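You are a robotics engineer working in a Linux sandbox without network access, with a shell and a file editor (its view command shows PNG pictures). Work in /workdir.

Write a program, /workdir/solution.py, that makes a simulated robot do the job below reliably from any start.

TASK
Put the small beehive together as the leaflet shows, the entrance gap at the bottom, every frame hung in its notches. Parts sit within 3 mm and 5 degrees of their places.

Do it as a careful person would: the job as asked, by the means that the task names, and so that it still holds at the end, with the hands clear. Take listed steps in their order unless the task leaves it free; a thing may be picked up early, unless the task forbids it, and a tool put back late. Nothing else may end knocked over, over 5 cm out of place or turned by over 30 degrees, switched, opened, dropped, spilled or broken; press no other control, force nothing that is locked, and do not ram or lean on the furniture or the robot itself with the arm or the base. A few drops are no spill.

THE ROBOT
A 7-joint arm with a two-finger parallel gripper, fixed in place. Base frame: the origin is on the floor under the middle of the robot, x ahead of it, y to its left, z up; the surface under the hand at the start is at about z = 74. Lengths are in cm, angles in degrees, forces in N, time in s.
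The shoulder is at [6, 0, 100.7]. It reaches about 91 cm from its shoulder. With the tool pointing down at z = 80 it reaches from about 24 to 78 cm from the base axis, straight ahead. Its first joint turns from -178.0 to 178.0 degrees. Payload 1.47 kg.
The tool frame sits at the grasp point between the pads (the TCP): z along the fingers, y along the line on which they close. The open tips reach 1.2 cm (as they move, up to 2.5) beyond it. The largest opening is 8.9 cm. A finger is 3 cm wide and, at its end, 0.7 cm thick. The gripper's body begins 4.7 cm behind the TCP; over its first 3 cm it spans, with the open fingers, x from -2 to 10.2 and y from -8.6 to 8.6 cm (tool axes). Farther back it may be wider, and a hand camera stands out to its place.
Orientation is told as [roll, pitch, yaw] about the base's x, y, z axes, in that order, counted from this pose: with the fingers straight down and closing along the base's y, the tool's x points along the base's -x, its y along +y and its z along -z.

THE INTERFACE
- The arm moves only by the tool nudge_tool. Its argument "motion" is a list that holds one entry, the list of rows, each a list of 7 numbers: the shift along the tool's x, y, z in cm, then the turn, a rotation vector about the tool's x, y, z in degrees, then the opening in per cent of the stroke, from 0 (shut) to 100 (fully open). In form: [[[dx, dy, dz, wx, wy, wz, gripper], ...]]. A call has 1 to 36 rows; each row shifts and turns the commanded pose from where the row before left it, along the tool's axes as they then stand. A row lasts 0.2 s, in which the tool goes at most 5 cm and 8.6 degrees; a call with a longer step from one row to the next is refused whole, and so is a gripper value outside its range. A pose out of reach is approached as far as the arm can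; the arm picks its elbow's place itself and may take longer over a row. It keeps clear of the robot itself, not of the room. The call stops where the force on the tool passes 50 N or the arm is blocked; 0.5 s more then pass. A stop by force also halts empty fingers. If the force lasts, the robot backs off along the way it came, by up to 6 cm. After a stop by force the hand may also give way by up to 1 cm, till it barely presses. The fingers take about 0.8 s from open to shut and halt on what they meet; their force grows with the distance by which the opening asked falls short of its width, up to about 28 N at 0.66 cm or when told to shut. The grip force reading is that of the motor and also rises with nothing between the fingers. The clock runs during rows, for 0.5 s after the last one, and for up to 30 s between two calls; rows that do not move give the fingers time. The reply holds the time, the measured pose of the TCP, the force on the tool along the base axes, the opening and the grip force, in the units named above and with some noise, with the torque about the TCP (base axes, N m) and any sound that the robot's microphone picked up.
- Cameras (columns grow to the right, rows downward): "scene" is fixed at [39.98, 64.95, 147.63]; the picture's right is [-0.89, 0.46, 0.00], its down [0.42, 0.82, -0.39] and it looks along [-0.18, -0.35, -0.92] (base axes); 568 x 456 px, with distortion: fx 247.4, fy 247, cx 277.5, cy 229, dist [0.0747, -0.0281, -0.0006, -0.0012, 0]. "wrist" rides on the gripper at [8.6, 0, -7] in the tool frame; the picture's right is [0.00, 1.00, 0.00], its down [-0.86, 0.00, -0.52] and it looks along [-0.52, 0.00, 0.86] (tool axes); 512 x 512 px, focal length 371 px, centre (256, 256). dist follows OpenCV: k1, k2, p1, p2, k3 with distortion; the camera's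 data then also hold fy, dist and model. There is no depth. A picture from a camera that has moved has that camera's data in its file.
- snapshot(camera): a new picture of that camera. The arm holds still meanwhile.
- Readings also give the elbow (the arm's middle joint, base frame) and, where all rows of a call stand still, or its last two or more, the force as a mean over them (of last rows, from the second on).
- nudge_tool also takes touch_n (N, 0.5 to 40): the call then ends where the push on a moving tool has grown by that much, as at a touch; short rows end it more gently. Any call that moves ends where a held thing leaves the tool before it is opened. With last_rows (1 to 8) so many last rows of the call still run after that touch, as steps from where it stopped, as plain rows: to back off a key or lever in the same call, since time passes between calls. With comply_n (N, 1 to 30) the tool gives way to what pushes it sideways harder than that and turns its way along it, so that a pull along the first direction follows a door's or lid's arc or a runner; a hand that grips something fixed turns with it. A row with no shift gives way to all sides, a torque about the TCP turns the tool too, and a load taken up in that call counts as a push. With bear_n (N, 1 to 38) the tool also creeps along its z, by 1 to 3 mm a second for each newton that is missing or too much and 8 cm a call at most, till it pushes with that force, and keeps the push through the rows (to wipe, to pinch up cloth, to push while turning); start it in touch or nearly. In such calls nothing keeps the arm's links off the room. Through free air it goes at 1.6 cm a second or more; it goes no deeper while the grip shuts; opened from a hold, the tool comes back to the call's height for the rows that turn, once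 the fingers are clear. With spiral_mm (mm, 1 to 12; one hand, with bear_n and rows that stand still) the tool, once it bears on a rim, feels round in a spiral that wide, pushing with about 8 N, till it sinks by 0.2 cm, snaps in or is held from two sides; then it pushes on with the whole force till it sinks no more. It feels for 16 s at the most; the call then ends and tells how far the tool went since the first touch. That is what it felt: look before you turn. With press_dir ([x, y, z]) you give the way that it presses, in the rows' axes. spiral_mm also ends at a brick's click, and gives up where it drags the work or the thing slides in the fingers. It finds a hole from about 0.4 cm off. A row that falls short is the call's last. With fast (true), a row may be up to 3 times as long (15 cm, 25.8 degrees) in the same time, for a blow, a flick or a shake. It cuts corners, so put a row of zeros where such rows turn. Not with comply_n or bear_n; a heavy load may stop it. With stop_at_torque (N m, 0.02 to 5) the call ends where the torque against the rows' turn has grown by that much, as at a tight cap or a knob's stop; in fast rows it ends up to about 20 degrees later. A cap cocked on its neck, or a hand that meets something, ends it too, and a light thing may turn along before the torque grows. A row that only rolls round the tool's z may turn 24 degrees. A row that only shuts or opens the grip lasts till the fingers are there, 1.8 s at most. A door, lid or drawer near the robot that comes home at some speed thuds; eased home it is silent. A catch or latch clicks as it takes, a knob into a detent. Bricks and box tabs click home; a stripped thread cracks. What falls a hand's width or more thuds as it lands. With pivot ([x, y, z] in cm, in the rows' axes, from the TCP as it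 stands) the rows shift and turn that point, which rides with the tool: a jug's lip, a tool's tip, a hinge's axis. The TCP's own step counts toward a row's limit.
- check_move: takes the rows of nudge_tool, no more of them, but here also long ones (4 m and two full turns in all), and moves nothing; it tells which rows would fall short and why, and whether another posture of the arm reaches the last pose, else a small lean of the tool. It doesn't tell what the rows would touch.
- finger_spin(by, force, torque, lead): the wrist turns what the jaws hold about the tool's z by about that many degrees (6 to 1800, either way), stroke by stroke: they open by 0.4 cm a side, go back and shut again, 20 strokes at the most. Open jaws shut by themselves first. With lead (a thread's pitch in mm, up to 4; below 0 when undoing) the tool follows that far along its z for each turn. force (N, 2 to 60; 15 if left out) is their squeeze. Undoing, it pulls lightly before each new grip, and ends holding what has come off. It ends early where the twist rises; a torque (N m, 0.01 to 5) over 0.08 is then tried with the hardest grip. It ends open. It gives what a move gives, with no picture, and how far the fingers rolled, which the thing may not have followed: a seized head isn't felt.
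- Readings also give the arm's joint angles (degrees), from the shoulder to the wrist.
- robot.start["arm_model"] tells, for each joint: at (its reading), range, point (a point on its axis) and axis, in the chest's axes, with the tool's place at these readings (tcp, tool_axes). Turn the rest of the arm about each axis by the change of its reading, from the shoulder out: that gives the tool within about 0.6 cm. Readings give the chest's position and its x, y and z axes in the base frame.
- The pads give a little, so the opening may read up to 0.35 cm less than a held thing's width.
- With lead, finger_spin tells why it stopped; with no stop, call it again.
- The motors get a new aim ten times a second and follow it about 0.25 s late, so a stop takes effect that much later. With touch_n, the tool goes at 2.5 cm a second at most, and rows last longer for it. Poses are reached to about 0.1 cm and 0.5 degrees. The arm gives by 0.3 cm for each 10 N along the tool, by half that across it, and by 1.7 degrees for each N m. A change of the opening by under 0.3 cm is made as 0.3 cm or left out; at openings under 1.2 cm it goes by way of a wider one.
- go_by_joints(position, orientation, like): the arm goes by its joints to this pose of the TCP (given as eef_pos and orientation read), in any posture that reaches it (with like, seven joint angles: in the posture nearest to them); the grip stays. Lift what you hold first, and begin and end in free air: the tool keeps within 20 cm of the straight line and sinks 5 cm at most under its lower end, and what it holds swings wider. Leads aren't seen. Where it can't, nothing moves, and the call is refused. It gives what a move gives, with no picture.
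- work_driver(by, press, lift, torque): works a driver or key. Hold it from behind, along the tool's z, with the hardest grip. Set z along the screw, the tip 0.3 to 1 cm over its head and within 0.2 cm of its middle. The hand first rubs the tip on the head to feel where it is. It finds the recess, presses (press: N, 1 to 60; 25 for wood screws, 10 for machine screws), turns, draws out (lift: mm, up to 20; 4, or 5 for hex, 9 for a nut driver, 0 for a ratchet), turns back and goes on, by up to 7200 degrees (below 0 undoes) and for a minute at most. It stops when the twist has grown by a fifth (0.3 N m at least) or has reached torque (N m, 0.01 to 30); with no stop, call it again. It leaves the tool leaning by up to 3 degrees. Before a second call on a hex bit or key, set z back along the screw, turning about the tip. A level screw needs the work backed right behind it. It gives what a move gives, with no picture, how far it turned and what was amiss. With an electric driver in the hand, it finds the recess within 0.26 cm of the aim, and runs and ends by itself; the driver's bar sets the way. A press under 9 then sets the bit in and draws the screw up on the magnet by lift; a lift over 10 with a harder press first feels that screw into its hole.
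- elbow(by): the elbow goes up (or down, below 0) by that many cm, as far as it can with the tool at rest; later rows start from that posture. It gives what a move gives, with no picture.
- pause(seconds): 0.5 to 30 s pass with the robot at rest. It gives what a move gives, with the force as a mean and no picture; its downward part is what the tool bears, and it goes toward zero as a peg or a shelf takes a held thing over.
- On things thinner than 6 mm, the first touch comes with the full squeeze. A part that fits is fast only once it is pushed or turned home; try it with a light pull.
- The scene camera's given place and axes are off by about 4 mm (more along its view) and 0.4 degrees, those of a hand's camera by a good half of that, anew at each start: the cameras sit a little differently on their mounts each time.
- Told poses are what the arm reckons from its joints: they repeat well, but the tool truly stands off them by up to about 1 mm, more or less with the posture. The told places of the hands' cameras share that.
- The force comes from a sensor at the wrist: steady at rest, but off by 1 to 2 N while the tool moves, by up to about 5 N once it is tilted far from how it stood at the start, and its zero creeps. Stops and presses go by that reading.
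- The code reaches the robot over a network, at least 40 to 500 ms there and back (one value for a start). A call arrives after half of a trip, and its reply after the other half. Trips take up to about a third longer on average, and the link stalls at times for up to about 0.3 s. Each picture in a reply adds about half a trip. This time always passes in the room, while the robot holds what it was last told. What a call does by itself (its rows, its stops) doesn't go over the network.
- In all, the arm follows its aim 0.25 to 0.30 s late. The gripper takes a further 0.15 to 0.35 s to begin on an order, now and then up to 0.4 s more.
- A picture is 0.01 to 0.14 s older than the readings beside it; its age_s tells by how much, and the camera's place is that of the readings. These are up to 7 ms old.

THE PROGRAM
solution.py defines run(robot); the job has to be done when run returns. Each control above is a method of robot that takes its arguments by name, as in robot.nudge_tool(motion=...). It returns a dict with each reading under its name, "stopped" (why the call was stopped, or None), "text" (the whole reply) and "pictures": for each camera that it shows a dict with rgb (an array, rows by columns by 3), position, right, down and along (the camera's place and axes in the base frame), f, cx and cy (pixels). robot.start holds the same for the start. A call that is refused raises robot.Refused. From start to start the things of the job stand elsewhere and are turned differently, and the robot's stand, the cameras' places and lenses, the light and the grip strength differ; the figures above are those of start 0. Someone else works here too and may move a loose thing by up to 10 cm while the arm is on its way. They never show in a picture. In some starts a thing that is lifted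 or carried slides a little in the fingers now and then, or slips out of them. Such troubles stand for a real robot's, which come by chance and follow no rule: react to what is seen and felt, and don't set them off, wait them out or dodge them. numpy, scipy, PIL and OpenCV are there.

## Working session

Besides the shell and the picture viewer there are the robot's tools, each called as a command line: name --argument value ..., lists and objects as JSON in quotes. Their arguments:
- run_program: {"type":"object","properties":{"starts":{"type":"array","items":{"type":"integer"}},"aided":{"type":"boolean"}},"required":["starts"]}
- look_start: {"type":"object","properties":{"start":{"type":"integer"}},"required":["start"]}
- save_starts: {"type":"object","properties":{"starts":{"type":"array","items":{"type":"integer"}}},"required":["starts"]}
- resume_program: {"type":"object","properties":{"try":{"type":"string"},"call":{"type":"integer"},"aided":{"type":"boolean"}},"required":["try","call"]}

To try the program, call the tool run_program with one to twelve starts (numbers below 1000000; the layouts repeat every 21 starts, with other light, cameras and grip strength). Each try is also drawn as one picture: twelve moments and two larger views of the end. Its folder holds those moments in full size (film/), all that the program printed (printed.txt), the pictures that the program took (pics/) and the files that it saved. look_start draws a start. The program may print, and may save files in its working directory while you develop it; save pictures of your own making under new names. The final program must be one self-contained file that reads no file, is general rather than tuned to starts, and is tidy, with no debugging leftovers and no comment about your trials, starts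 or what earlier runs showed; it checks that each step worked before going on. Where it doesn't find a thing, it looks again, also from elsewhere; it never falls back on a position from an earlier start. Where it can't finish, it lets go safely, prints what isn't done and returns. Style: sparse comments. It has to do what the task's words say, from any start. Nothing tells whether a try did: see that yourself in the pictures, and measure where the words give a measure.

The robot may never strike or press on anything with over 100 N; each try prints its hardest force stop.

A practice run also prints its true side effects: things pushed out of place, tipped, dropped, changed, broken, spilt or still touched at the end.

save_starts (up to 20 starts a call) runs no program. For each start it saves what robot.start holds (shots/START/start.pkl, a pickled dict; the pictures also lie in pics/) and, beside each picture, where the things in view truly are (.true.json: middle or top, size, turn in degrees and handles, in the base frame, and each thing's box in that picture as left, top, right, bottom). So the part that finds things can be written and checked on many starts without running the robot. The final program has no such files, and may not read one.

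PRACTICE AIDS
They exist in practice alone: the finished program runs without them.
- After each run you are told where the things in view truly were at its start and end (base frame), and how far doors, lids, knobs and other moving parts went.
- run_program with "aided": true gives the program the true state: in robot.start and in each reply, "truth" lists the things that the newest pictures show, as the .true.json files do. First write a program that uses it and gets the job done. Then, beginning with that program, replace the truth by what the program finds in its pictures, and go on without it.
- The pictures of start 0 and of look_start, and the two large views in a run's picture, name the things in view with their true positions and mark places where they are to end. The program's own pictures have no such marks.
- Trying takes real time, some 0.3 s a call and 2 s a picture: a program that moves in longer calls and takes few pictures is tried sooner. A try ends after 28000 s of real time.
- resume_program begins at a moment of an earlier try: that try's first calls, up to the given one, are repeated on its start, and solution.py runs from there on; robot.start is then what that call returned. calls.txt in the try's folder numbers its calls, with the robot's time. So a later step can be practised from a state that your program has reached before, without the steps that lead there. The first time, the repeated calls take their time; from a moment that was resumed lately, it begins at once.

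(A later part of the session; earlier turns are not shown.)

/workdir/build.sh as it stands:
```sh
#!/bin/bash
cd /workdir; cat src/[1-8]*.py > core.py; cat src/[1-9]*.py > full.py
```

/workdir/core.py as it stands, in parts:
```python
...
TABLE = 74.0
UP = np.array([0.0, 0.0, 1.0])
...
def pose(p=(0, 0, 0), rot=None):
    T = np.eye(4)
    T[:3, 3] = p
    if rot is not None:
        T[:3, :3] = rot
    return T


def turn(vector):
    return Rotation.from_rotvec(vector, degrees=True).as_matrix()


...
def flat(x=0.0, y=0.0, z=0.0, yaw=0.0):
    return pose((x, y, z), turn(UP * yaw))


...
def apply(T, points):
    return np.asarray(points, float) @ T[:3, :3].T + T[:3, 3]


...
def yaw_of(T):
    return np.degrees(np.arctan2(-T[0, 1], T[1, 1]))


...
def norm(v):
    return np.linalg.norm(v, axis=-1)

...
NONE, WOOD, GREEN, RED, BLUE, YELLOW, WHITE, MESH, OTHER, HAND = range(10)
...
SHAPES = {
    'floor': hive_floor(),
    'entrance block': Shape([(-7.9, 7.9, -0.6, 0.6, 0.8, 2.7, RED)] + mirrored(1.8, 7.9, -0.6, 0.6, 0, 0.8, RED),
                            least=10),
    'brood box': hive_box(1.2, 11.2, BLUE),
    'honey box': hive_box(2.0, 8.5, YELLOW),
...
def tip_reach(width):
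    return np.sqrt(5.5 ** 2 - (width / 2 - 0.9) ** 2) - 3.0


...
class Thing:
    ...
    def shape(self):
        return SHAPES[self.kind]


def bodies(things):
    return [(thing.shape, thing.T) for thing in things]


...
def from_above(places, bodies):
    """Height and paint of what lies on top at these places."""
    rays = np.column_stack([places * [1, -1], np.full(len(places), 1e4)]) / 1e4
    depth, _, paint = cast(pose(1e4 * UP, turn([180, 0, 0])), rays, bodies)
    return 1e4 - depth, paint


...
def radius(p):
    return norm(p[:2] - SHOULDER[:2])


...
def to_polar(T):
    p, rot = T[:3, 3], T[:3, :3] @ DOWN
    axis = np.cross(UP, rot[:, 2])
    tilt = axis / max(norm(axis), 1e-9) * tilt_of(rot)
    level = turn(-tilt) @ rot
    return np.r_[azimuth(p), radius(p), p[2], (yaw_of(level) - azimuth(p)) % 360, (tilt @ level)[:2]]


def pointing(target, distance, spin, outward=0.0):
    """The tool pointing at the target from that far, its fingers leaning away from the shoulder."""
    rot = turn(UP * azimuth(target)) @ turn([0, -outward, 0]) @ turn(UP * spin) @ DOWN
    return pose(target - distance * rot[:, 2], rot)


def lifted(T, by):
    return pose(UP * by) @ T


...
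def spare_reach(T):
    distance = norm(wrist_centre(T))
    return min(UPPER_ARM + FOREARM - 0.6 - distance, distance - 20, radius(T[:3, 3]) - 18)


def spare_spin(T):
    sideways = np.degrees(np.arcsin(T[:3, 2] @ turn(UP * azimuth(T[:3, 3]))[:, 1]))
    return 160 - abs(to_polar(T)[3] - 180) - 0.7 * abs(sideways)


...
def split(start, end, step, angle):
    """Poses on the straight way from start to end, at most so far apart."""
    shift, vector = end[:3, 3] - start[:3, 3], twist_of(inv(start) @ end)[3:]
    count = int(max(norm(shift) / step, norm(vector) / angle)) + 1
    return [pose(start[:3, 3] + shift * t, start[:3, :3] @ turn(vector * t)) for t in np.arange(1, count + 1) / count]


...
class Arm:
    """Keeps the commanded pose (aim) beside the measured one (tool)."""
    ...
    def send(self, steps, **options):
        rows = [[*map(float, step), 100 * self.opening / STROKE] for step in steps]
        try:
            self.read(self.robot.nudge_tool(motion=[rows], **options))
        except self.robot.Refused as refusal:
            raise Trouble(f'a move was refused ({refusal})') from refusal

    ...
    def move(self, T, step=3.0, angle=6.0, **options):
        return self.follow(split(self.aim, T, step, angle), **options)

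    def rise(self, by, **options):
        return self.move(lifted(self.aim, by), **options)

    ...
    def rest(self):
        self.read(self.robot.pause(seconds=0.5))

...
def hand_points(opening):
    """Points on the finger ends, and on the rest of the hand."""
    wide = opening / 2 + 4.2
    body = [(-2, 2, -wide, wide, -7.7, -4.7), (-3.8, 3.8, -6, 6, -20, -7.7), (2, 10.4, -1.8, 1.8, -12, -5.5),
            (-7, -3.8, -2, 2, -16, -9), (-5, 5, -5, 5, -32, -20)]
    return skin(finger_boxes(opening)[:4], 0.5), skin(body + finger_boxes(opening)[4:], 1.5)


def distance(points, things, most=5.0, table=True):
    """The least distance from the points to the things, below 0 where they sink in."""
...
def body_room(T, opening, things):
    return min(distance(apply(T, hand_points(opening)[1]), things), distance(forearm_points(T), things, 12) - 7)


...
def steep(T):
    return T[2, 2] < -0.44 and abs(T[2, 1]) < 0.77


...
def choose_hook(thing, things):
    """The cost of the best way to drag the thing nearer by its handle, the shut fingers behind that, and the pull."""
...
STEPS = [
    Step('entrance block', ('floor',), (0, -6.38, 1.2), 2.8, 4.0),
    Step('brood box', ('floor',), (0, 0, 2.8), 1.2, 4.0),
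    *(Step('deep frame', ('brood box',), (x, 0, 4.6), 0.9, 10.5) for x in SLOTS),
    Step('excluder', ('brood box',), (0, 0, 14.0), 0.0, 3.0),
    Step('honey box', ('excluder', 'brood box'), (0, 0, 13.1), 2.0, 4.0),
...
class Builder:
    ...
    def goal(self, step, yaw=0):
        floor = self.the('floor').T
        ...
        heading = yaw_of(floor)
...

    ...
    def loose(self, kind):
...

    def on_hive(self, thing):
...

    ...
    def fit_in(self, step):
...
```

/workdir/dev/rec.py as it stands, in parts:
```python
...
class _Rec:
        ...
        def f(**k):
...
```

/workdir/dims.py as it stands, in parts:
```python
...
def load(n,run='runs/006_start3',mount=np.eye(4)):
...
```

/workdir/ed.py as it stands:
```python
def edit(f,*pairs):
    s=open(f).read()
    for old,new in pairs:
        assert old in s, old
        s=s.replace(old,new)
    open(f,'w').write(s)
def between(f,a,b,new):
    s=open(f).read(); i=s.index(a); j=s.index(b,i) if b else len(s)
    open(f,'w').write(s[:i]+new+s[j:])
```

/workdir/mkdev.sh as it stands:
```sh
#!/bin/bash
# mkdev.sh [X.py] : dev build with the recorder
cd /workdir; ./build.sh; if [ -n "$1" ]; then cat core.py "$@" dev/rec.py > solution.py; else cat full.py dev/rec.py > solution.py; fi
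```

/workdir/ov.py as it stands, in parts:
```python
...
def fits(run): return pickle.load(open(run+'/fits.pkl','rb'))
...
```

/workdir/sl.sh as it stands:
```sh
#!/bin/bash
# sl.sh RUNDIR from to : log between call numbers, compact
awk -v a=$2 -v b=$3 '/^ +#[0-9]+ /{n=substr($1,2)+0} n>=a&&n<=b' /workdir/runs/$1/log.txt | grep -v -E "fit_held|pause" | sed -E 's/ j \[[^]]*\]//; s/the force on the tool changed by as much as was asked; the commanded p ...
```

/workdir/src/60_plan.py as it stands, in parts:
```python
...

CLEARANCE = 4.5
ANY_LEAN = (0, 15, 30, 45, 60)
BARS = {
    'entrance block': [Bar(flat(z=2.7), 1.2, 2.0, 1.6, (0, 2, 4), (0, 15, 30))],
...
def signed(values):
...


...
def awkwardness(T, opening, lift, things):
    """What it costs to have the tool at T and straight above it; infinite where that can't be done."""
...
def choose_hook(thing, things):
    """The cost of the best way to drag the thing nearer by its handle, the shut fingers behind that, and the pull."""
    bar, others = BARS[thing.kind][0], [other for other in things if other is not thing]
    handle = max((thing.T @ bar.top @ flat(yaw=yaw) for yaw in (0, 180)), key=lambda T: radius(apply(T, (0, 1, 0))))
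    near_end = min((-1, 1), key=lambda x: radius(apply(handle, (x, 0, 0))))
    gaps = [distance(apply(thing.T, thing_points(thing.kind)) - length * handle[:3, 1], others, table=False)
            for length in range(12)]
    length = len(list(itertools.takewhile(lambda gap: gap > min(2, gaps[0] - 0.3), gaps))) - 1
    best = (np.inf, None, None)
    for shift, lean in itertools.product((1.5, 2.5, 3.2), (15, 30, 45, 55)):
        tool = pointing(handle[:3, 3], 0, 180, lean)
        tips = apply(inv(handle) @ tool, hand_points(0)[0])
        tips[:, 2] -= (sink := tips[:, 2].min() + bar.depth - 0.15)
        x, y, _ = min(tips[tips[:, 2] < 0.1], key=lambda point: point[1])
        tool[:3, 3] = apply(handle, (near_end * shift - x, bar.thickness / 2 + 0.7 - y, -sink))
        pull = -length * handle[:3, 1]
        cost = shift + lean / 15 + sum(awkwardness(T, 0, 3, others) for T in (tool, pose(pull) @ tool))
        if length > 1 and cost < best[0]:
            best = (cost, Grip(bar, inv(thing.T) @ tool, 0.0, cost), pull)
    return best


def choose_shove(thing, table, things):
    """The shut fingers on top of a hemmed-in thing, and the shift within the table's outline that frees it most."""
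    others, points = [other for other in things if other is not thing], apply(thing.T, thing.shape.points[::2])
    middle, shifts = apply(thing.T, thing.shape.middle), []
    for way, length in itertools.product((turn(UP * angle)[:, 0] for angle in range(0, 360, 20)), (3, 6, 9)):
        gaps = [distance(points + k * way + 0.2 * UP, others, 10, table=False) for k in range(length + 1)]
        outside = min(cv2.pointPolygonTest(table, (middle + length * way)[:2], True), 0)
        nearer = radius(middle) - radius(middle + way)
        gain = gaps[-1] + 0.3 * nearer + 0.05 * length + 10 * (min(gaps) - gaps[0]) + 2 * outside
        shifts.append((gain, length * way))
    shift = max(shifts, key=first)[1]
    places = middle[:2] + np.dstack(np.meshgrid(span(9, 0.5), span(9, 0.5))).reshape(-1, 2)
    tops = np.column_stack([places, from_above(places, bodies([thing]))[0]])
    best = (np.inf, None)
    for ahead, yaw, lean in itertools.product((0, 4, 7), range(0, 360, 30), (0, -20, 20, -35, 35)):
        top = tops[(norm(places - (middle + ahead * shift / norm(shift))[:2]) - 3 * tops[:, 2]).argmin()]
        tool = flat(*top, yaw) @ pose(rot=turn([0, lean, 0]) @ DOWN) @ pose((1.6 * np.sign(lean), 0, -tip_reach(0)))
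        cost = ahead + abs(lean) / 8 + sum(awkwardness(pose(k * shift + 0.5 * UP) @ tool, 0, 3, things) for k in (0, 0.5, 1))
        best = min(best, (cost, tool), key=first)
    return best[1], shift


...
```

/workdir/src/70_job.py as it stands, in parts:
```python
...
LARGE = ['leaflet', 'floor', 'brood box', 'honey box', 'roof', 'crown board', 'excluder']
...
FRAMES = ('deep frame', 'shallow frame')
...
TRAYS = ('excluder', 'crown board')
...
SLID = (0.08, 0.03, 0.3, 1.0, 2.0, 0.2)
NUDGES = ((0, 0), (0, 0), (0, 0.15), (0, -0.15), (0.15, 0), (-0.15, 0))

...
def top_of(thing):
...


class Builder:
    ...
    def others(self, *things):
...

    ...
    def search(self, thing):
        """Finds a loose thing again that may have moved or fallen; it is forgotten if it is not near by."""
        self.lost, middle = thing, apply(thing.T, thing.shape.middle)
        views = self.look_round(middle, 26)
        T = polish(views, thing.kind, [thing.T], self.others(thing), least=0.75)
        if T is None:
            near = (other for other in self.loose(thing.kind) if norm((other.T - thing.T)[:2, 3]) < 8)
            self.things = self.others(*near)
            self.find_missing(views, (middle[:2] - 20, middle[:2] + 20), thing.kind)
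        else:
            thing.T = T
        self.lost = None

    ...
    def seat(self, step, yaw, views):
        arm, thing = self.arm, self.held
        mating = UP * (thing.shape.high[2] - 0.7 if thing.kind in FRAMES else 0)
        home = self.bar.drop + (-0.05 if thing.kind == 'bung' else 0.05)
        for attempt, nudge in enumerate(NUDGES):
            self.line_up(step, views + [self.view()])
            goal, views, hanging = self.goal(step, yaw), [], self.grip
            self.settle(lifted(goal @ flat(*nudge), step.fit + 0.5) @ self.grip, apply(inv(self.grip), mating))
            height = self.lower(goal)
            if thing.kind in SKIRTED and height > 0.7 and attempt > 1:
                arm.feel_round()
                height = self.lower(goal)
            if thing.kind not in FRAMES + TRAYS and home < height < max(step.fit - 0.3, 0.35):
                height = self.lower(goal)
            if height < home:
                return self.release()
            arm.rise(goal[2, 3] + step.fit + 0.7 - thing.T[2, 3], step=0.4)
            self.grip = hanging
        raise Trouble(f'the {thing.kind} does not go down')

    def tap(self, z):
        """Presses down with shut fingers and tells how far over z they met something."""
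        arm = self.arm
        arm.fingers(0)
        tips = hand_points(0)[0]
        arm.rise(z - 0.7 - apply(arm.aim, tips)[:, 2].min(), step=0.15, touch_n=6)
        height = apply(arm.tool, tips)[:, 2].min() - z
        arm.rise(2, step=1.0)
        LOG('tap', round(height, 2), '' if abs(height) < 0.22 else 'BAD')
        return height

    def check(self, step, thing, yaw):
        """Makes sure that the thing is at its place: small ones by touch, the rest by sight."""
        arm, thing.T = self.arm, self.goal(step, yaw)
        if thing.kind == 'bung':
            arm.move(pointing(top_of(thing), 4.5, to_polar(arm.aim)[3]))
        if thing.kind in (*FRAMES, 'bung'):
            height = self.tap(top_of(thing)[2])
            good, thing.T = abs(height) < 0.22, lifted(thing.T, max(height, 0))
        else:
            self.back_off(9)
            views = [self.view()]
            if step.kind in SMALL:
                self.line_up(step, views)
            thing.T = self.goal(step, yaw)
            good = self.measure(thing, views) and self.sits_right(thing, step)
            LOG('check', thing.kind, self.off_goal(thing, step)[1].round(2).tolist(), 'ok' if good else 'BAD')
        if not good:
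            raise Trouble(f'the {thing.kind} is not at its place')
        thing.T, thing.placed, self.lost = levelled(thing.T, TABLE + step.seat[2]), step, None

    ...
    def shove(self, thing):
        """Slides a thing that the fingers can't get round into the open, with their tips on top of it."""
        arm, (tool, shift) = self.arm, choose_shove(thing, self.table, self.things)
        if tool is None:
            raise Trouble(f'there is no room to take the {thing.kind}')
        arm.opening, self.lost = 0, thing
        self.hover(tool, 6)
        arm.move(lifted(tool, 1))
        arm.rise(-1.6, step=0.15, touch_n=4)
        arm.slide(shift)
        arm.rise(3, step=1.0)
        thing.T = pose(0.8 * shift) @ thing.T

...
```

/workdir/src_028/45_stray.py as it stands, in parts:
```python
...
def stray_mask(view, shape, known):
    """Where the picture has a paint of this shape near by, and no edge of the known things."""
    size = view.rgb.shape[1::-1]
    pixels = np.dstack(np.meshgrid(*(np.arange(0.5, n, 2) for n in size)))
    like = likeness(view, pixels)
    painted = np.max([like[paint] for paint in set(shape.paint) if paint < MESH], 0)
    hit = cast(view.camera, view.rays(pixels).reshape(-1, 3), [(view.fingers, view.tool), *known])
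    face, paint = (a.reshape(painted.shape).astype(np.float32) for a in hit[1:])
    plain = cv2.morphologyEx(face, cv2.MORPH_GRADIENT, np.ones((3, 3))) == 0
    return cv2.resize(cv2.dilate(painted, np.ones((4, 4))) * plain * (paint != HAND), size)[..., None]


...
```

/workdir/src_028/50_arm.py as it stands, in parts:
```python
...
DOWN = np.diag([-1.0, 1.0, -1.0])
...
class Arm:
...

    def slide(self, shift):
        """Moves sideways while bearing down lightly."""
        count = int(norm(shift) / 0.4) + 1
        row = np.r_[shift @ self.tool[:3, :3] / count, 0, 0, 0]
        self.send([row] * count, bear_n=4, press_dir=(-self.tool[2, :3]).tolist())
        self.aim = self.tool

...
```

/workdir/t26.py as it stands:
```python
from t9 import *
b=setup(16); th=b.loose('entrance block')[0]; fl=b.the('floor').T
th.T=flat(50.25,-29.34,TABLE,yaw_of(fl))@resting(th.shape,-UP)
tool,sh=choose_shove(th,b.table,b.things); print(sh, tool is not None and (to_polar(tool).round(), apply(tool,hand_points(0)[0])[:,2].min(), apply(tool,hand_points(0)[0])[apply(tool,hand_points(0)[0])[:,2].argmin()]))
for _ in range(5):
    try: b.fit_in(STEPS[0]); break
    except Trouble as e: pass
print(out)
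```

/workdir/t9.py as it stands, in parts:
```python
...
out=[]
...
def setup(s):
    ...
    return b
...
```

```bash
cd /workdir; python - <<'E'
from ed import *
edit('src/70_job.py',
("        home = self.bar.drop + (-0.05 if thing.kind == 'bung' else 0.05)\n","        home = self.bar.drop + (0 if thing.kind == 'bung' else 0.05)\n"),
("if thing.kind not in FRAMES + TRAYS and home < height < max(step.fit - 0.3, 0.35):","if thing.kind not in FRAMES and home < height < step.fit - 0.3:"),
('''    def tap(self, z):
        """Presses down with shut fingers and tells how far over z they met something."""''','''    def tap(self, z, force):
        """Presses down with shut fingers and tells how far over z they came to rest."""'''),
("arm.rise(z - 0.7 - apply(arm.aim, tips)[:, 2].min(), step=0.15, touch_n=6)","arm.rise(z - 0.45 - force / 24 - apply(arm.aim, tips)[:, 2].min(), step=0.15, touch_n=force)"),
('''            height = self.tap(top_of(thing)[2])
''','''            for force in (6, 16, 26, 38) if thing.kind == 'bung' else (6,):
                if not 0.22 <= (height := self.tap(top_of(thing)[2], force)) < 0.5:
                    break
'''),
("self.others(thing), least=0.75)","self.others(thing), least=0.6 if thing.kind == 'bung' else 0.75)"))
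edit('src/45_stray.py',('''    """Where the picture has a paint of this shape near by, and no edge of the known things."""''','''    """Where the picture has a paint of this shape near by, and neither the leaflet nor an edge of a known thing."""'''),
('''    return cv2.resize(cv2.dilate(painted, np.ones((4, 4))) * plain * (paint != HAND), size)[..., None]''',
'''    plain &= ~np.isin(face // 1000, [0] + [k for k, body in enumerate(known, 1) if body[0] is SHAPES['leaflet']])
    return cv2.resize(cv2.dilate(painted, np.ones((4, 4))) * plain, size)[..., None]'''),
("    face, paint = (a.reshape(painted.shape).astype(np.float32) for a in hit[1:])\n","    face = hit[1].reshape(painted.shape).astype(np.float32)\n"))
E
grep "detect roof" runs/029_start36/log.txt | head -2; ./sl.sh 029_start36 583 598 190 | grep -v "^ *polish"; ./sl.sh 029_start36 613 622 170 | grep -v "^ *polish "; python g.py runs/029_start36 3 0.8 108-109 111
```

```text
detect roof 1.15 [ 55.04 -60.87  74.01] 89.8
detect roof 1.47 [ 62.84 -62.86  73.97] 87.6
#583 view V107
measure crown board sup 1.00 weak 1.00 n 312 col 0.93 [-0.04, 0.02, 0.01, 0.02, -0.04, 0.06] [44.75, -16.37, 95.61]
===== roof (0, 0, 20.7)
plan roof 3.6 1.6 1.6 [1.5, -3.2, 7.5, -10.3, 28.8, 38.3] [-49.0, 79.0, 81.0, 177.0, -0.0, 30.0]
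#584 12 1094.6 [56.32, -56.75, 111.97] [-0.1, 29.8, 129.1] F [-1.0, -2.0, -0.4] [0.3, -0.08, 0.2] w 0.0 23.3 
#585 go_by  1096.7 [56.31, -56.71, 112.15] [-0.1, 29.9, 129.2] F [-0.7, -1.5, 0.2] [0.3, -0.04, 0.17] w 0.0 22.2 
#586 5 1099.4 [58.24, -59.05, 92.63] [0.1, 29.8, 128.9] F [-1.1, -2.0, -0.5] [0.29, -0.09, 0.2] w 0.0 22.6 
#588 view V108
measure roof sup 1.00 weak 1.00 n 203 col 0.99 [0.02, -0.07, 0.01, 0.08, 0.02, -0.02] [55.08, -60.57, 74.01]
#589 3 1105.2 [58.31, -58.99, 84.71] [0.1, 29.8, 128.9] F [-1.4, -2.4, -0.4] [0.36, -0.12, 0.23] w 0.0 22.7 
#590 2 1106.7 [58.33, -59.0, 83.72] [0.1, 29.8, 128.9] F [-1.2, -2.4, -0.2] [0.36, -0.08, 0.22] w 0.0 22.4 
   settle [0.6] [-0.03, -0.03, -0.03] [0.1, 0.2, -0.1]
#591 12 1110.8 [58.38, -59.03, 81.45] [0.1, 29.8, 128.9] F [-1.0, -2.0, -0.1] [0.31, -0.05, 0.19] w 0.0 22.6 
   down -0.04 None
#592 22 1116.1 [47.32, -59.0, 81.52] [0.1, 29.8, 128.9] F [-0.9, -2.4, 0.0] [0.39, -0.04, 0.2] w 0.0 22.5 
#593 4 1117.8 [48.39, -59.08, 84.56] [0.1, 29.8, 129.0] F [-0.9, -2.4, -0.4] [0.35, -0.05, 0.19] w 0.0 22.7 
drag [-11.06, 0.03, 0.07]
#594 23 1123.3 [43.68, -48.83, 100.92] [11.0, -10.7, -102.4] F [-0.5, -1.6, -0.1] [0.27, -0.04, 0.07] w 8.88 0.0 
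#595 go_by  1125.0 [43.64, -48.8, 100.89] [11.0, -10.5, -102.5] F [-0.4, -1.6, 0.3] [0.29, 0.0, 0.07] w 8.88 0.0 
#596 1 1126.3 [43.8, -48.99, 100.99] [11.0, -10.5, -102.5] F [-0.3, -1.5, -0.2] [0.26, 0.01, 0.05] w 8.88 0.0 
#598 view V109
#613 view V112
polished roof 0.0 0.22/0.11 [ 46.34 -60.08  77.05] [0.004 0.002 1.   ]
detect roof 1.47 [ 62.84 -62.86  73.97] 87.6
aside roof 0 []
#614 20 1162.5 [49.82, -57.92, 100.92] [-5.3, 14.5, 60.7] F [-0.6, -0.9, -0.5] [0.16, -0.03, 0.02] w 0.0 22.4 ['out of reach, approached as far as the arm can: row 12 (ro
#615 10 1166.2 [62.79, -60.42, 88.85] [0.4, 35.0, 120.0] F [-1.3, -2.4, -0.4] [0.33, -0.1, 0.24] w 0.0 22.6 
#616 2 1167.6 [62.77, -60.42, 83.97] [0.4, 35.1, 120.1] F [-1.4, -2.1, -0.7] [0.28, -0.11, 0.23] w 0.0 22.2 
#617 11 1170.7 [62.76, -60.46, 82.84] [0.4, 35.0, 120.0] F [-1.7, -1.8, 0.3] [0.3, -0.09, 0.23] w 0.0 22.6 ["stopped in row 11: TOUCH on the row's line, as far along as t
#618 23 1176.2 [56.02, -54.89, 81.03] [0.2, 35.5, 120.0] F [0.7, -3.4, 3.5] [0.25, -0.16, 0.22] w 0.0 21.8 
#619 4 1177.9 [55.84, -54.85, 83.51] [0.5, 35.2, 120.1] F [-1.2, -2.0, -0.6] [0.28, -0.09, 0.22] w 0.0 22.3 
TROUBLE there was no room to take the roof
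#621 5 1181.9 [55.75, -54.76, 87.35] [0.5, 35.2, 120.2] F [-1.2, -2.6, -0.3] [0.37, -0.08, 0.25] w 0.0 22.8 
#622 22 1187.3 [46.85, -52.92, 101.03] [-10.3, -10.6, -3.0] F [-0.2, -1.6, -0.2] [0.26, 0.02, 0.06] w 8.88 0.1 
```

View /workdir/v/a.png

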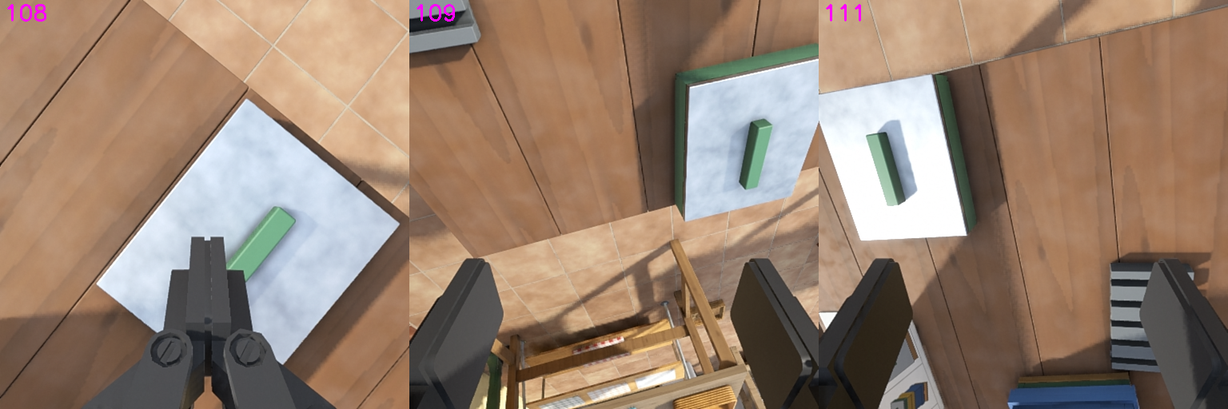

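```bash
cd /workdir && ./build.sh && cat > t28.py <<'E'
from t9 import *
import collections
F=pickle.load(open('runs/029_start36/fits.pkl','rb')); f=[f for f in F if f['kind']=='roof'][0]
things=[Thing(k,T) for k,T in f['others']]
th=Thing('roof',flat(62.84,-62.86,TABLE,87.6)); things.append(th)
print(choose_hook(th,things))
def why(T,opening,lift,things):
    if not steep(T): return 'steep'
    if spare_spin(T)<0: return 'spin'
    if min(spare_reach(T), spare_reach(lifted(T, lift)))<0: return 'reach %.1f'%min(spare_reach(T), spare_reach(lifted(T, lift)))
    for t in things:
        if distance(apply(T, hand_points(opening)[0]), [t])<0.03: return 'tips '+t.kind
        if distance(apply(T, hand_points(opening)[1]), [t])<0.4: return 'body '+t.kind
    if body_room(T,opening,things)<0.4: return 'forearm'
    return 'ok'
import core
aw=core.awkwardness
def a2(T,o,l,t): print(to_polar(T).round(),why(T,o,l,t)); return aw(T,o,l,t)
core.awkwardness=a2
core.choose_hook(th,things)
E
python t28.py | head -30; grep -n "def drag_nearer" -A 18 src/70_job.py | head -8
```

```text
(inf, None, None)
[-46.  86.  81. 178.  -0.  15.] reach -8.3
[-51.  78.  81. 183.  -0.  15.] reach -0.6
[-46.  86.  81. 178.  -0.  30.] reach -2.6
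[-51.  78.  81. 183.  -0.  30.] ok
[-46.  86.  81. 178.  -0.  45.] forearm
[-51.  78.  81. 183.  -0.  45.] ok
[-46.  86.  81. 178.  -0.  55.] forearm
[-51.  78.  81. 183.  -0.  55.] ok
[-45.  85.  81. 177.  -0.  15.] reach -7.6
[-51.  78.  81. 183.  -0.  15.] ok
[-45.  85.  81. 177.  -0.  30.] reach -2.0
[-51.  77.  81. 183.  -0.  30.] ok
[-45.  85.  81. 177.  -0.  45.] forearm
[-51.  77.  81. 183.  -0.  45.] ok
[-45.  85.  81. 177.  -0.  55.] forearm
[-51.  77.  81. 183.  -0.  55.] ok
[-45.  85.  81. 177.  -0.  15.] reach -7.1
[-50.  77.  81. 182.  -0.  15.] ok
[-45.  85.  81. 177.  -0.  30.] reach -1.5
[-50.  77.  81. 182.  -0.  30.] ok
[-45.  85.  81. 177.  -0.  45.] forearm
[-50.  77.  81. 182.  -0.  45.] ok
[-45.  85.  81. 177.  -0.  55.] forearm
[-50.  77.  81. 182.  -0.  55.] ok
532:    def drag_nearer(self, thing):
533-        """Pulls the thing by its handle; False if that would not bring it nearer."""
534-        arm, centre = self.arm, thing.T[:3, 3]
535-        _, hook, pull = choose_hook(thing, self.things)
536-        if hook is None or radius(centre + pull) > radius(centre) - 3:
537-            return False
538-        hook, pull = self.approach(thing, lambda: choose_hook(thing, self.things))
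539-        self.reach_down(thing, hook)
```

```bash
cd /workdir && python - <<'E'
from ed import *
edit('src/60_plan.py',('''    for shift, lean in itertools.product((1.5, 2.5, 3.2), (15, 30, 45, 55)):
        tool = pointing(handle[:3, 3], 0, 180, lean)
''','''    for shift, lean, swing in itertools.product((1.5, 2.5, 3.2), (15, 30, 37, 45, 55), (0, -20, 20)):
        tool = flat(yaw=swing) @ pointing(handle[:3, 3], 0, 180, lean)
        tool[:3, 3] = handle[:3, 3]
'''),("cost = shift + lean / 15 + sum(","cost = shift + lean / 15 + abs(swing) / 8 + sum("))
E
./build.sh; python t28.py | head -1 | cut -c1-20; cat > t29.py <<'E'
# a thing moved by 5-10 cm just before its step: can it still be planned?
from t9 import *
rng=np.random.default_rng(int(sys.argv[1])); kinds=sys.argv[2].split(','); N=int(sys.argv[3])
for s in map(int,sys.argv[4:]):
  for kind in kinds:
    res=[]
    for n in range(N):
        b=setup(s); step=[st for st in STEPS if st.kind==kind][-1]
        for st in STEPS[:STEPS.index(step)]:
            t=b.loose(st.kind)[0]; t.T=b.goal(st); t.placed=st
        th=b.loose(kind)[0]; T0=th.T
        for _ in range(500):
            d=turn(UP*rng.random()*360)[:,0]*rng.uniform(6,10)
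            th.T=flat(*(T0[:2,3]+d[:2]),TABLE,yaw_of(T0)+rng.normal()*8)
            if distance(apply(th.T,th.shape.points),b.others(th),table=False)>1 and not b.on_hive(th): break
        out.clear(); t0=time.time(); r=radius(th.T[:3,3])
        for _ in range(3):
            try: b.fit_in(step); break
            except Trouble as e: pass
        else: out.append('FAIL')
        res.append('r%.0f'%r+(' FAIL '+' '.join(out[:3]) if 'FAIL' in out or '[shove]' in out else ':'+out[-1]))
    print(s,kind,' | '.join(res),flush=True)
E
(timeout 560 python t29.py 1 roof 6 0 1 2 3 4 5 6 7 8 9 10 > o1.txt &  timeout 560 python t29.py 1 roof 6 11 12 13 14 15 16 17 18 19 20 > o2.txt; wait); cat o1.txt o2.txt | cut -c1-200
```

```text
(np.float64(14.63220
0 roof r92 FAIL [shove NO] [shove NO] [shove NO] | r88:3L15 | r94 FAIL [shove NO] [shove NO] [shove NO] | r82:2L15 | r79:2L15 | r88:3L15
1 roof r84:3L15 | r93 FAIL [shove NO] [shove NO] [shove NO] | r85:2L15 | r92 FAIL [shove NO] [shove NO] [shove NO] | r76:4L15 | r77:4L15
2 roof r82:3L15 | r73:2L15 | r75:2L15 | r88:2L15 | r76:1 | r82:4L15
3 roof r88:4L15 | r86:3L15 | r87:3L15 | r82:3L15 | r79:3L15 | r72:3L15
4 roof r78:1 | r89 FAIL [shove] [drag 11 c5] 4L15 | r84:4L15 | r92 FAIL [shove NO] [shove NO] [shove NO] | r79:3L15 | r88 FAIL [shove NO] [shove NO] [shove NO]
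5 roof r79:4L15 | r86:3L15 | r87:2L15 | r87:2L15 | r82:3L15 | r80:5L15
6 roof r88 FAIL [shove NO] [shove NO] [shove NO] | r93 FAIL [shove NO] [shove NO] [shove NO] | r82:4L15 | r91 FAIL [shove NO] [shove NO] [shove NO] | r80:2L15 | r90 FAIL [shove NO] [shove NO] [shove N
7 roof r87 FAIL [shove] [drag 9 c4] 3 | r78:3L15 | r80:3L15 | r88 FAIL [shove NO] [shove NO] [shove NO] | r87 FAIL [shove] [drag 8 c4] 3L15 | r79:3L15
8 roof r75:4L15 | r75:4L15 | r72:2L15 | r85:2L15 | r72:2L15 | r89 FAIL [shove NO] [shove NO] [shove NO]
9 roof r79:3L15 | r78:2L15 | r91 FAIL [shove NO] [shove NO] [shove NO] | r78:3L15 | r91 FAIL [shove NO] [shove NO] [shove NO] | r89 FAIL [shove NO] [shove NO] [shove NO]
10 roof r87:3L15 | r89 FAIL [shove NO] [shove NO] [shove NO] | r81:2L15 | r84:3L15 | r86:2L15 | r86:3L15
11 roof r79:5L15 | r92 FAIL [shove NO] [shove NO] [shove NO] | r93 FAIL [shove NO] [shove NO] [shove NO] | r91 FAIL [shove NO] [shove NO] [shove NO] | r77:1 | r80:2
12 roof r76:3L15 | r73:2L15 | r87:3L15 | r74:2L15 | r80:2L15 | r78:2L15
13 roof r82:3L15 | r92 FAIL [shove NO] [shove NO] [shove NO] | r96 FAIL [shove NO] [shove NO] [shove NO] | r93 FAIL [shove NO] [shove NO] [shove NO] | r96 FAIL [shove NO] [shove NO] [shove NO] | r92 F
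14 roof r81:3L15 | r72:3L15 | r83:4L15 | r89 FAIL [shove NO] [shove NO] [shove NO] | r86:2L15 | r85 FAIL [shove NO] [shove NO] [shove NO]
15 roof r71:2 | r75:4L15 | r72:3L15 | r79:2L15 | r80:3L15 | r80:3L15
16 roof r79:2L15 | r77:0 | r75:0 | r81:4L15 | r85:3L15 | r91 FAIL [shove] [drag 11 c4] 3L15
17 roof r75:3L15 | r85:3L15 | r80:5L15 | r83:4L15 | r74:4L15 | r76:3L15
18 roof r87 FAIL [shove] [drag 9 c4] 3 | r86:2 | r78:3L15 | r80:2 | r92 FAIL [shove NO] [shove NO] [shove NO] | r80:2
19 roof r75:2 | r78:3L15 | r75:4L15 | r91 FAIL [shove NO] [shove NO] [shove NO] | r76:2 | r76:3L15
20 roof r92 FAIL [shove NO] [shove NO] [shove NO] | r81 FAIL [shove NO] [shove NO] [shove NO] | r91 FAIL [shove NO] [shove NO] [shove NO] | r95 FAIL [shove NO] [shove NO] [shove NO] | r88 FAIL [shove 
```

```bash
cd /workdir && cat > dev/e.py <<'E'

def run(robot):
    arm = Arm(robot); arm.opening = 0
    def truth():
        r = robot.snapshot(camera='wrist')
        return [(t['centre'], t['yaw']) for t in r['truth'] if 'roof' in t['name']]
    print(truth(), arm.force)
    T0 = arm.aim
    for n in (8, 14, 22):
        shift = np.array([-2.3, 2.0, 0]); count = 8
        row = np.r_[shift @ arm.tool[:3, :3] / count, 0, 0, 0]
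        arm.send([np.zeros(6)] * 4 + [row] * count, bear_n=n, press_dir=(-arm.tool[2, :3]).tolist()); arm.aim = arm.tool
        print(n, arm.tool[:3, 3], arm.force, arm.stopped, truth())
        arm.rise(1.5); arm.move(lifted(pose((-1,1,0)) @ T0, 1)); arm.rise(-1.6, step=0.15, touch_n=4)
    arm.rise(4)
E
./mkdev.sh dev/e.py
```

```text
(no output)
```

resume_program --try "029_start36" --call 617 --aided true

```text
start 36: the program ran to its end; ended at 1201 s after 17 calls; force stops 0; side effects: none; picture: runs/032_start36/film.png
truly, at the start (base frame, cm): hive floor middle [44.4, -14.8, 76.0], turned -175.0 degrees; entrance block middle [25.3, -16.4, 75.4], turned -93.0 degrees; brood box middle [56.9, 10.1, 79.6], turned 54.0 degrees; deep frame middle [33.7, 14.4, 79.2], turned -87.0 degrees; deep frame middle [33.8, 11.0, 79.2], turned -87.0 degrees; deep frame middle [34.0, 7.6, 79.2], turned -87.0 degrees; deep frame middle [34.2, 4.2, 79.2], turned -87.0 degrees; deep frame middle [34.3, 0.8, 79.2], turned -87.0 degrees; queen excluder middle [34.6, 36.0, 74.5], turned -7.0 degrees; honey box middle [56.8, -37.6, 78.2], turned -86.0 degrees; shallow frame middle [33.5, -29.2, 77.4], turned -95.0 degrees; shallow frame middle [33.2, -32.6, 77.4], turned -95.0 degrees; shallow frame middle [32.9, -36.0, 77.4], turned -95.0 degrees; shallow frame middle [32.7, -39.4, 77.4], turned -95.0 degrees; shallow frame middle [32.4, -42.8, 77.4], turned -95.0 degrees; crown board middle [34.4, -57.9, 74.5], turned -99.0 degrees
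truly, at the end (base frame, cm): hive floor middle [44.4, -14.9, 76.0], turned -175.0 degrees; brood box middle [44.6, -16.4, 82.4], turned 5.0 degrees; honey box middle [44.7, -16.4, 91.3], turned 5.0 degrees; crown board middle [44.8, -16.4, 96.1], turned 5.0 degrees; hive roof middle [58.0, -58.4, 77.0], turned -90.0 degrees; frame holder middle [32.9, -36.0, 75.1], turned -95.0 degrees
[] [-1.7 -1.8  0.3]
8 [ 60.69 -58.73  82.83] [ 1.3 -4.7  7.4] None []
14 [ 60.   -57.72  82.83] [ 0.5 -4.1 13.7] None []
22 [ 60.   -58.22  81.01] [ 4.2 -8.8 21. ] None []
```

```bash
cd /workdir && python - <<'E'
from ed import *
edit('src/60_plan.py',('''    tops = np.column_stack([places, from_above(places, bodies([thing]))[0]])
''','''    heights = [from_above(places + 0.3 * np.array(off), bodies([thing]))[0] for off in ((0, 0), *CROSS)]
    tops = np.column_stack([places, heights[0]])[np.isfinite(heights).all(0)]
'''),('''        top = tops[(norm(places - (middle + ahead * shift / norm(shift))[:2]) - 3 * tops[:, 2]).argmin()]
''','''        top = min(tops, key=lambda top: norm((top - middle - ahead * shift / norm(shift))[:2]), default=middle)
'''),
('''    for ahead, yaw, lean in itertools.product((0, 4, 7), range(0, 360, 30), (0, -20, 20, -35, 35)):
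        top = min(tops, key=lambda top: norm((top - middle - ahead * shift / norm(shift))[:2]), default=middle)
        tool = flat(*top, yaw) @ pose(rot=turn([0, lean, 0]) @ DOWN) @ pose((1.6 * np.sign(lean), 0, -tip_reach(0)))
        cost = ahead + abs(lean) / 8 + sum(awkwardness(pose(k * shift + 0.5 * UP) @ tool, 0, 3, things) for k in (0, 0.5, 1))
        best = min(best, (cost, tool), key=first)
''','''    for ahead in (0, 4, 7):
        top = min(tops, key=lambda top: norm((top - middle - ahead * shift / norm(shift))[:2]), default=middle)
        for yaw, lean in itertools.product(range(0, 360, 30), signed((0, 20, 35, 50))):
            corner = (1.6 * np.sign(lean), 0, -tip_reach(0))
            tool = flat(*top, yaw) @ pose(rot=turn([0, lean, 0]) @ DOWN) @ pose(corner)
            cost = awkwardness(lifted(tool, 0.5), 0, 3, things) + ahead + abs(lean) / 8
            cost += sum(awkwardness(lifted(pose(part * shift) @ tool, 0.5), 0, 3, others) for part in (0.5, 1))
            best = min(best, (cost, tool), key=first)
'''),
("CLEARANCE = 4.5\n","CLEARANCE = 4.5\nCROSS = ((0, 1), (0, -1), (1, 0), (-1, 0))\n"))
edit('src/70_job.py',("NUDGES = ((0, 0), (0, 0), (0, 0.15), (0, -0.15), (0.15, 0), (-0.15, 0))","NUDGES = 0.15 * np.array([(0, 0), (0, 0), *CROSS])"),
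("        arm.slide(shift)\n","        arm.slide(shift, 14 if thing.kind in LARGE else 4)\n"))
edit('src/50_arm.py',('''    def slide(self, shift):
        """Moves sideways while bearing down lightly."""''','''    def slide(self, shift, force):
        """Moves sideways while bearing down."""'''),("self.send([row] * count, bear_n=4,","self.send([np.zeros(6)] * 3 + [row] * count, bear_n=force,"))
E
./build.sh; python t26.py 2>&1 | tail -1 | cut -c1-100; (timeout 500 python t29.py 1 roof 4 0 1 4 6 7 > o1.txt &  timeout 500 python t29.py 1 roof 4 11 13 14 20 > o2.txt; wait); cat o1.txt o2.txt | sed 's/FAIL \[shove\]/S/g; s/\[drag [0-9]* c[0-9]*\]/D/g' | cut -c1-200
```

```text
['[shove]', '[entr 18S>L0 d11 upz]', '[entr 23L45S>L45 d4 upx]', '[entr 18L60>L30 d8 upz]', '2']
0 roof r92 S D [roof 4L30>L30 d6 upz] | r88:3L15 | r94 S D [roof 5L30>L30 d8 upz] | r82:2L15
1 roof r79:2L15 | r88:2L15 | r84:3L15 | r93 S [roof 6L45>L45 d14 upz] 2L15
4 roof r83:3L15 | r90 FAIL [shove NO] [shove NO] [shove NO] | r76:1 | r77:1
6 roof r88 S D [roof 5L30>L30 d10 upz] | r78:3L15 | r90 S D 3L15 | r92 S D [roof 5L30>L30 d10 upz]
7 roof r95 FAIL [shove NO] [shove NO] [shove NO] | r91 S D 4L15 | r95 FAIL [shove NO] [shove NO] [shove NO] | r89 S D 3L15
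11 roof r79:5L15 | r92 FAIL [shove NO] [shove NO] [shove NO] | r93 S D D | r91 FAIL [shove NO] [shove NO] [shove NO]
13 roof r81 S [shove] D | r96 FAIL [shove NO] [shove NO] [shove NO] | r94 FAIL [shove NO] [shove NO] [shove NO] | r81:3L15
14 roof r76:4L15 | r81:3L15 | r74:3L15 | r89 S D [roof 4L30>L30 d8 upz]
20 roof r83:2 | r89 FAIL [shove NO] [shove NO] [shove NO] | r95 FAIL [shove NO] [shove NO] [shove NO] | r92 FAIL [shove NO] [shove NO] [shove NO]
```

```bash
cd /workdir && ./sl.sh 029_start40 322 372 150 | grep -v "^#[0-9]* [0-9]* .*F \|^ *polish " | head -44; ./sl.sh 029_start40 618 626 170
```

```text
#324 view V060
grip excluder 84 0.94/0.87 [0.02, -0.04, 0.0, -0.03, -0.0, -0.01] 
#328 view V061
grip excluder 73 0.87/0.83 [0.04, 0.03, 0.0, 0.21, 0.0, -0.03] 
   settle [0.5] [-0.03, 0.01, -0.05] [0.2, 0.2, -0.0]
#332 view V062
grip excluder 82 0.84/0.80 [0.02, -0.0, -0.0, -0.01, -0.0, -0.03] 
touch [-0.04, -0.03, 0.36, 0.03, 0.09, -0.08] [-0.4, -0.6, 1.5] [0.07, -0.07, 0.0]
#335 view V063
grip excluder 68 0.93/0.93 [0.0, -0.01, 0.0, -0.02, 0.01, -0.02] 
   settle [1.3, 0.9] [0.05, -0.05, -0.0] [-0.1, 0.1, -0.1]
#340 view V064
grip excluder 85 0.88/0.86 [-0.01, 0.02, 0.0, 0.01, -0.0, -0.01] 
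touch [0.05, -0.05, 0.35, -0.07, 0.08, -0.09] [-0.6, -0.3, 1.2] [0.06, -0.12, -0.02]
#343 view V065
grip excluder 81 0.94/0.93 [-0.02, -0.01, 0.0, -0.01, -0.0, 0.02] 
   settle [1.0, 1.5, 0.6] [-0.04, -0.02, 0.03] [-0.1, 0.1, -0.1]
#349 view V066
grip excluder 79 0.92/0.90 [-0.0, 0.0, 0.0, -0.0, -0.0, 0.01] 
touch [0.0, 0.03, 0.34, -0.09, 0.09, -0.13] [-0.3, -0.2, 1.0] [0.03, -0.08, -0.01]
#352 view V067
grip excluder 64 0.95/0.93 [0.02, -0.01, -0.0, -0.0, -0.01, -0.02] 
   settle [1.1, 0.5] [0.02, -0.01, -0.01] [-0.1, 0.2, -0.1]
#357 view V068
grip excluder 82 0.92/0.91 [-0.03, 0.02, 0.0, 0.01, 0.0, 0.04] 
touch [-0.05, -0.19, 0.35, -0.19, 0.09, -0.04] [0.0, -0.2, 1.4] [0.05, 0.02, 0.02]
#360 view V069
grip excluder 76 0.96/0.96 [0.01, 0.01, 0.0, 0.03, -0.0, 0.0] 
   settle [0.5] [0.03, 0.02, 0.07] [0.1, 0.1, -0.1]
#364 view V070
grip excluder 80 0.92/0.90 [-0.02, -0.0, 0.0, -0.01, -0.0, 0.03] 
touch [0.06, 0.01, 0.34, -0.17, 0.1, -0.03] [-0.7, -0.3, 1.3] [0.08, -0.06, 0.01]
#367 view V071
grip excluder 84 0.91/0.90 [-0.01, 0.01, 0.0, 0.0, -0.01, 0.01] 
   settle [0.3] [-0.0, 0.02, 0.07] [0.1, 0.1, -0.1]
#371 view V072
grip excluder 81 0.89/0.87 [-0.01, -0.01, 0.0, -0.03, -0.0, -0.02] 
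touch [-0.18, -0.02, 0.34, -0.19, 0.1, -0.09] [-0.2, -0.6, 1.3] [0.09, -0.03, 0.02]
TROUBLE the excluder does not go down
#618 2 969.8 [69.28, -10.43, 78.1] [-0.2, -0.1, 147.0] F [-0.1, -0.3, 1.2] [0.05, -0.02, 0.0] w 3.0 0.0 
#619 2 970.9 [69.17, -10.38, 78.08] [-0.1, -0.1, 147.0] F [-0.2, -0.3, 1.5] [0.04, -0.02, 0.0] w 3.0 0.1 
#620 2 971.9 [69.15, -10.51, 78.1] [-0.1, -0.1, 147.0] F [-0.1, 0.0, 1.6] [0.0, -0.01, 0.01] w 3.0 0.0 
   settle [1.2, 1.2, 0.9] [0.05, 0.04, 0.06] [-0.1, 0.1, 0.1]
#621 7 974.0 [69.25, -10.52, 76.96] [-0.2, -0.1, 147.0] F [-0.2, -0.1, 1.4] [0.01, -0.02, 0.01] w 3.0 0.0 
   down 0.08 None
#622 1 975.2 [69.25, -10.52, 76.97] [-0.2, -0.1, 147.0] F [-0.4, -0.3, 1.4] [-0.02, -0.04, 0.01] w 1.2 27.6 ['mean force: [-0.22, -0.14, 1.37]']
#624 view V117
confirm crown board 142 0.90/0.87 [0.02, -0.04, -0.0, -0.03, -0.02, 0.23]
#625 4 978.2 [69.17, -10.53, 80.03] [-0.2, -0.1, 147.0] F [0.0, 0.2, 1.4] [-0.03, 0.0, 0.01] w 0.0 22.7 ['stopped in row 4: the held thing left the tool; the commanded po
TROUBLE the crown board did not come up
DROPPED crown board [ 69.2 -10.5  80. ]
```

```bash
cd /workdir && ./sl.sh 029_start40 305 331 165 | grep -v "^ *polish \|view V"; echo ...; ./sl.sh 029_start40 372 450 150 | grep -v "^#[0-9]* [0-9]* .*F \|^ *polish \|view V\|go_by\|settle" | head -40; awk '/^=====/{k=$2} /^tap/&&k=="deep"{printf "%s ",$2}' runs/029_start40/log.txt
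```

```text
#305 4 498.8 [50.6, 30.38, 102.21] [-0.3, 0.3, -147.0] F [0.4, -0.4, 1.0] [0.06, 0.06, -0.01] w 4.0 0.1 
measure brood box sup 0.97 weak 0.97 n 509 col 0.72 [0.02, -0.02, -0.04, -0.1, 0.01, -0.03] [47.34, 35.5, 76.76]
===== excluder (0, 0, 14.0)
plan excluder 0.9 0.78 1.2 [0.0, 6.9, 2.8, 0.0, 0.0, 180.0] [95.0, 53.0, 77.0, 224.0, 0.0, 0.0]
#308 16 504.9 [1.34, 52.85, 102.17] [0.1, -0.2, -40.7] F [0.0, -0.5, 1.0] [0.07, 0.0, -0.01] w 3.0 0.1 
#309 go_by  506.3 [1.41, 52.96, 102.21] [-0.1, -0.1, -40.7] F [-0.2, -0.3, 1.6] [0.04, -0.02, 0.0] w 3.0 0.0 
#310 4 508.5 [1.35, 52.99, 87.86] [-0.1, -0.1, -40.7] F [0.2, -0.7, 1.1] [0.1, 0.04, 0.0] w 3.0 0.1 
measure excluder sup 1.00 weak 1.00 n 314 col 0.90 [-0.02, 0.02, 0.0, -0.01, -0.01, -0.02] [5.9, 58.08, 74.0]
#313 3 513.9 [1.32, 52.82, 79.24] [-0.1, -0.1, -40.7] F [0.1, -0.2, 1.2] [0.02, 0.02, 0.0] w 3.0 0.1 
#314 2 514.9 [1.35, 52.91, 78.25] [-0.1, -0.1, -40.7] F [0.0, -0.4, 0.6] [0.04, 0.02, 0.0] w 3.0 0.0 
   settle [0.8] [0.04, -0.04, -0.06] [-0.1, 0.1, 0.2]
#315 8 517.1 [1.36, 52.92, 76.86] [-0.1, -0.1, -40.7] F [0.1, -0.5, 0.8] [0.06, 0.01, 0.0] w 3.0 0.0 
   down 0.05 None
#316 1 518.6 [1.35, 52.91, 76.86] [-0.1, -0.1, -40.8] F [0.1, -0.6, 0.7] [0.05, -0.05, -0.03] w 1.2 27.9 ['mean force: [0.02, -0.47, 0.94]']
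confirm excluder 89 1.00/1.00 [-0.0, -0.01, 0.0, -0.05, -0.0, 0.02]
#319 4 521.3 [1.38, 52.86, 79.81] [-0.2, -0.1, -40.8] F [-0.2, 0.0, 0.1] [-0.04, 0.01, 0.0] w 1.2 27.9 
#320 16 525.2 [41.51, 31.78, 96.43] [-0.1, -0.2, -57.0] F [0.4, -0.4, 0.6] [0.05, 0.06, -0.01] w 1.2 27.8 
#321 go_by  526.3 [41.49, 31.79, 96.4] [0.0, -0.3, -57.2] F [-0.1, -0.4, 0.4] [0.03, 0.04, 0.0] w 1.2 27.9 
#322 1 527.2 [41.49, 31.79, 96.4] [0.0, -0.3, -57.2] F [-0.1, -0.5, 0.4] [0.04, 0.03, 0.0] w 1.2 27.5 ['mean force: [-0.12, -0.54, 0.4]']
grip excluder 84 0.94/0.87 [0.02, -0.04, 0.0, -0.03, -0.0, -0.01] 
#325 2 529.5 [41.58, 31.85, 93.88] [0.0, -0.2, -57.2] F [-0.2, -0.3, 0.6] [0.01, 0.03, 0.0] w 1.2 28.0 
#326 5 531.1 [41.61, 31.84, 91.64] [0.3, -0.2, -57.2] F [-0.5, -0.6, 1.5] [0.09, -0.12, 0.0] w 1.2 27.9 
grip excluder 73 0.87/0.83 [0.04, 0.03, 0.0, 0.21, 0.0, -0.03] 
#329 2 534.2 [41.58, 31.75, 91.4] [0.3, -0.3, -57.1] F [-0.6, -0.3, 1.7] [0.09, -0.12, 0.04] w 1.2 27.8 
   settle [0.5] [-0.03, 0.01, -0.05] [0.2, 0.2, -0.0]
#330 13 536.2 [41.61, 31.72, 91.23] [0.2, -0.2, -57.2] F [-0.7, -0.7, 2.0] [0.03, -0.13, -0.05] w 1.2 27.8 ["stopped in row 7: TOUCH on the row's line, as far along 
...
TROUBLE the excluder does not go down
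grip excluder 87 0.87/0.73 [-0.02, -0.01, 0.0, -0.01, -0.0, 0.03] 
measure brood box sup 0.98 weak 0.97 n 1901 col 0.75 [-0.01, 0.01, -0.01, 0.08, 0.06, 0.02] [47.34, 35.49, 76.79]
===== excluder (0, 0, 14.0)
plan excluder 0.9 0.78 1.2 [0.0, 6.9, 2.8, 0.0, 0.0, 180.0] [95.0, 53.0, 77.0, 224.0, 0.0, 0.0]
measure excluder sup 1.00 weak 1.00 n 310 col 0.91 [-0.06, -0.06, -0.01, -0.0, -0.03, -0.07] [5.99, 58.09, 73.99]
   down 0.05 None
confirm excluder 90 1.00/1.00 [0.01, 0.01, 0.01, -0.02, 0.0, 0.02]
grip excluder 88 0.96/0.93 [0.02, -0.0, 0.0, 0.11, 0.0, -0.01] 
grip excluder 63 0.98/0.95 [-0.01, -0.04, -0.01, -0.05, -0.02, -0.0] 
grip excluder 63 0.95/0.91 [0.02, 0.03, 0.0, 0.19, 0.01, -0.04] 
touch [0.03, -0.08, -0.01, 0.13, -0.04, -0.02] [-0.2, -0.4, 1.9] [0.12, -0.02, -0.03]
measure excluder sup 1.00 weak 1.00 n 291 col 0.84 [0.02, -0.04, -0.01, -0.02, -0.01, 0.01] [47.36, 35.53, 87.99]
check excluder [0.02, -0.04, -0.01, -0.02, -0.01, 0.01] ok
===== honey box (0, 0, 13.1)
plan honey box 1.4 3.4 1.2 [-8.6, 0.0, 7.6, 0.0, 0.0, 90.0] [17.0, 60.0, 82.0, 125.0, 0.0, 0.0]
measure honey box sup 0.96 weak 0.96 n 467 col 0.65 [-0.04, -0.0, -0.0, -0.02, 0.01, -0.04] [68.93, 24.02, 74.0]
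   down 0.06 None
confirm honey box 198 0.83/0.81 [-0.0, -0.03, -0.01, 0.01, 0.02, -0.03]
0.01 0.0 0.01 0.03 -0.01 
```

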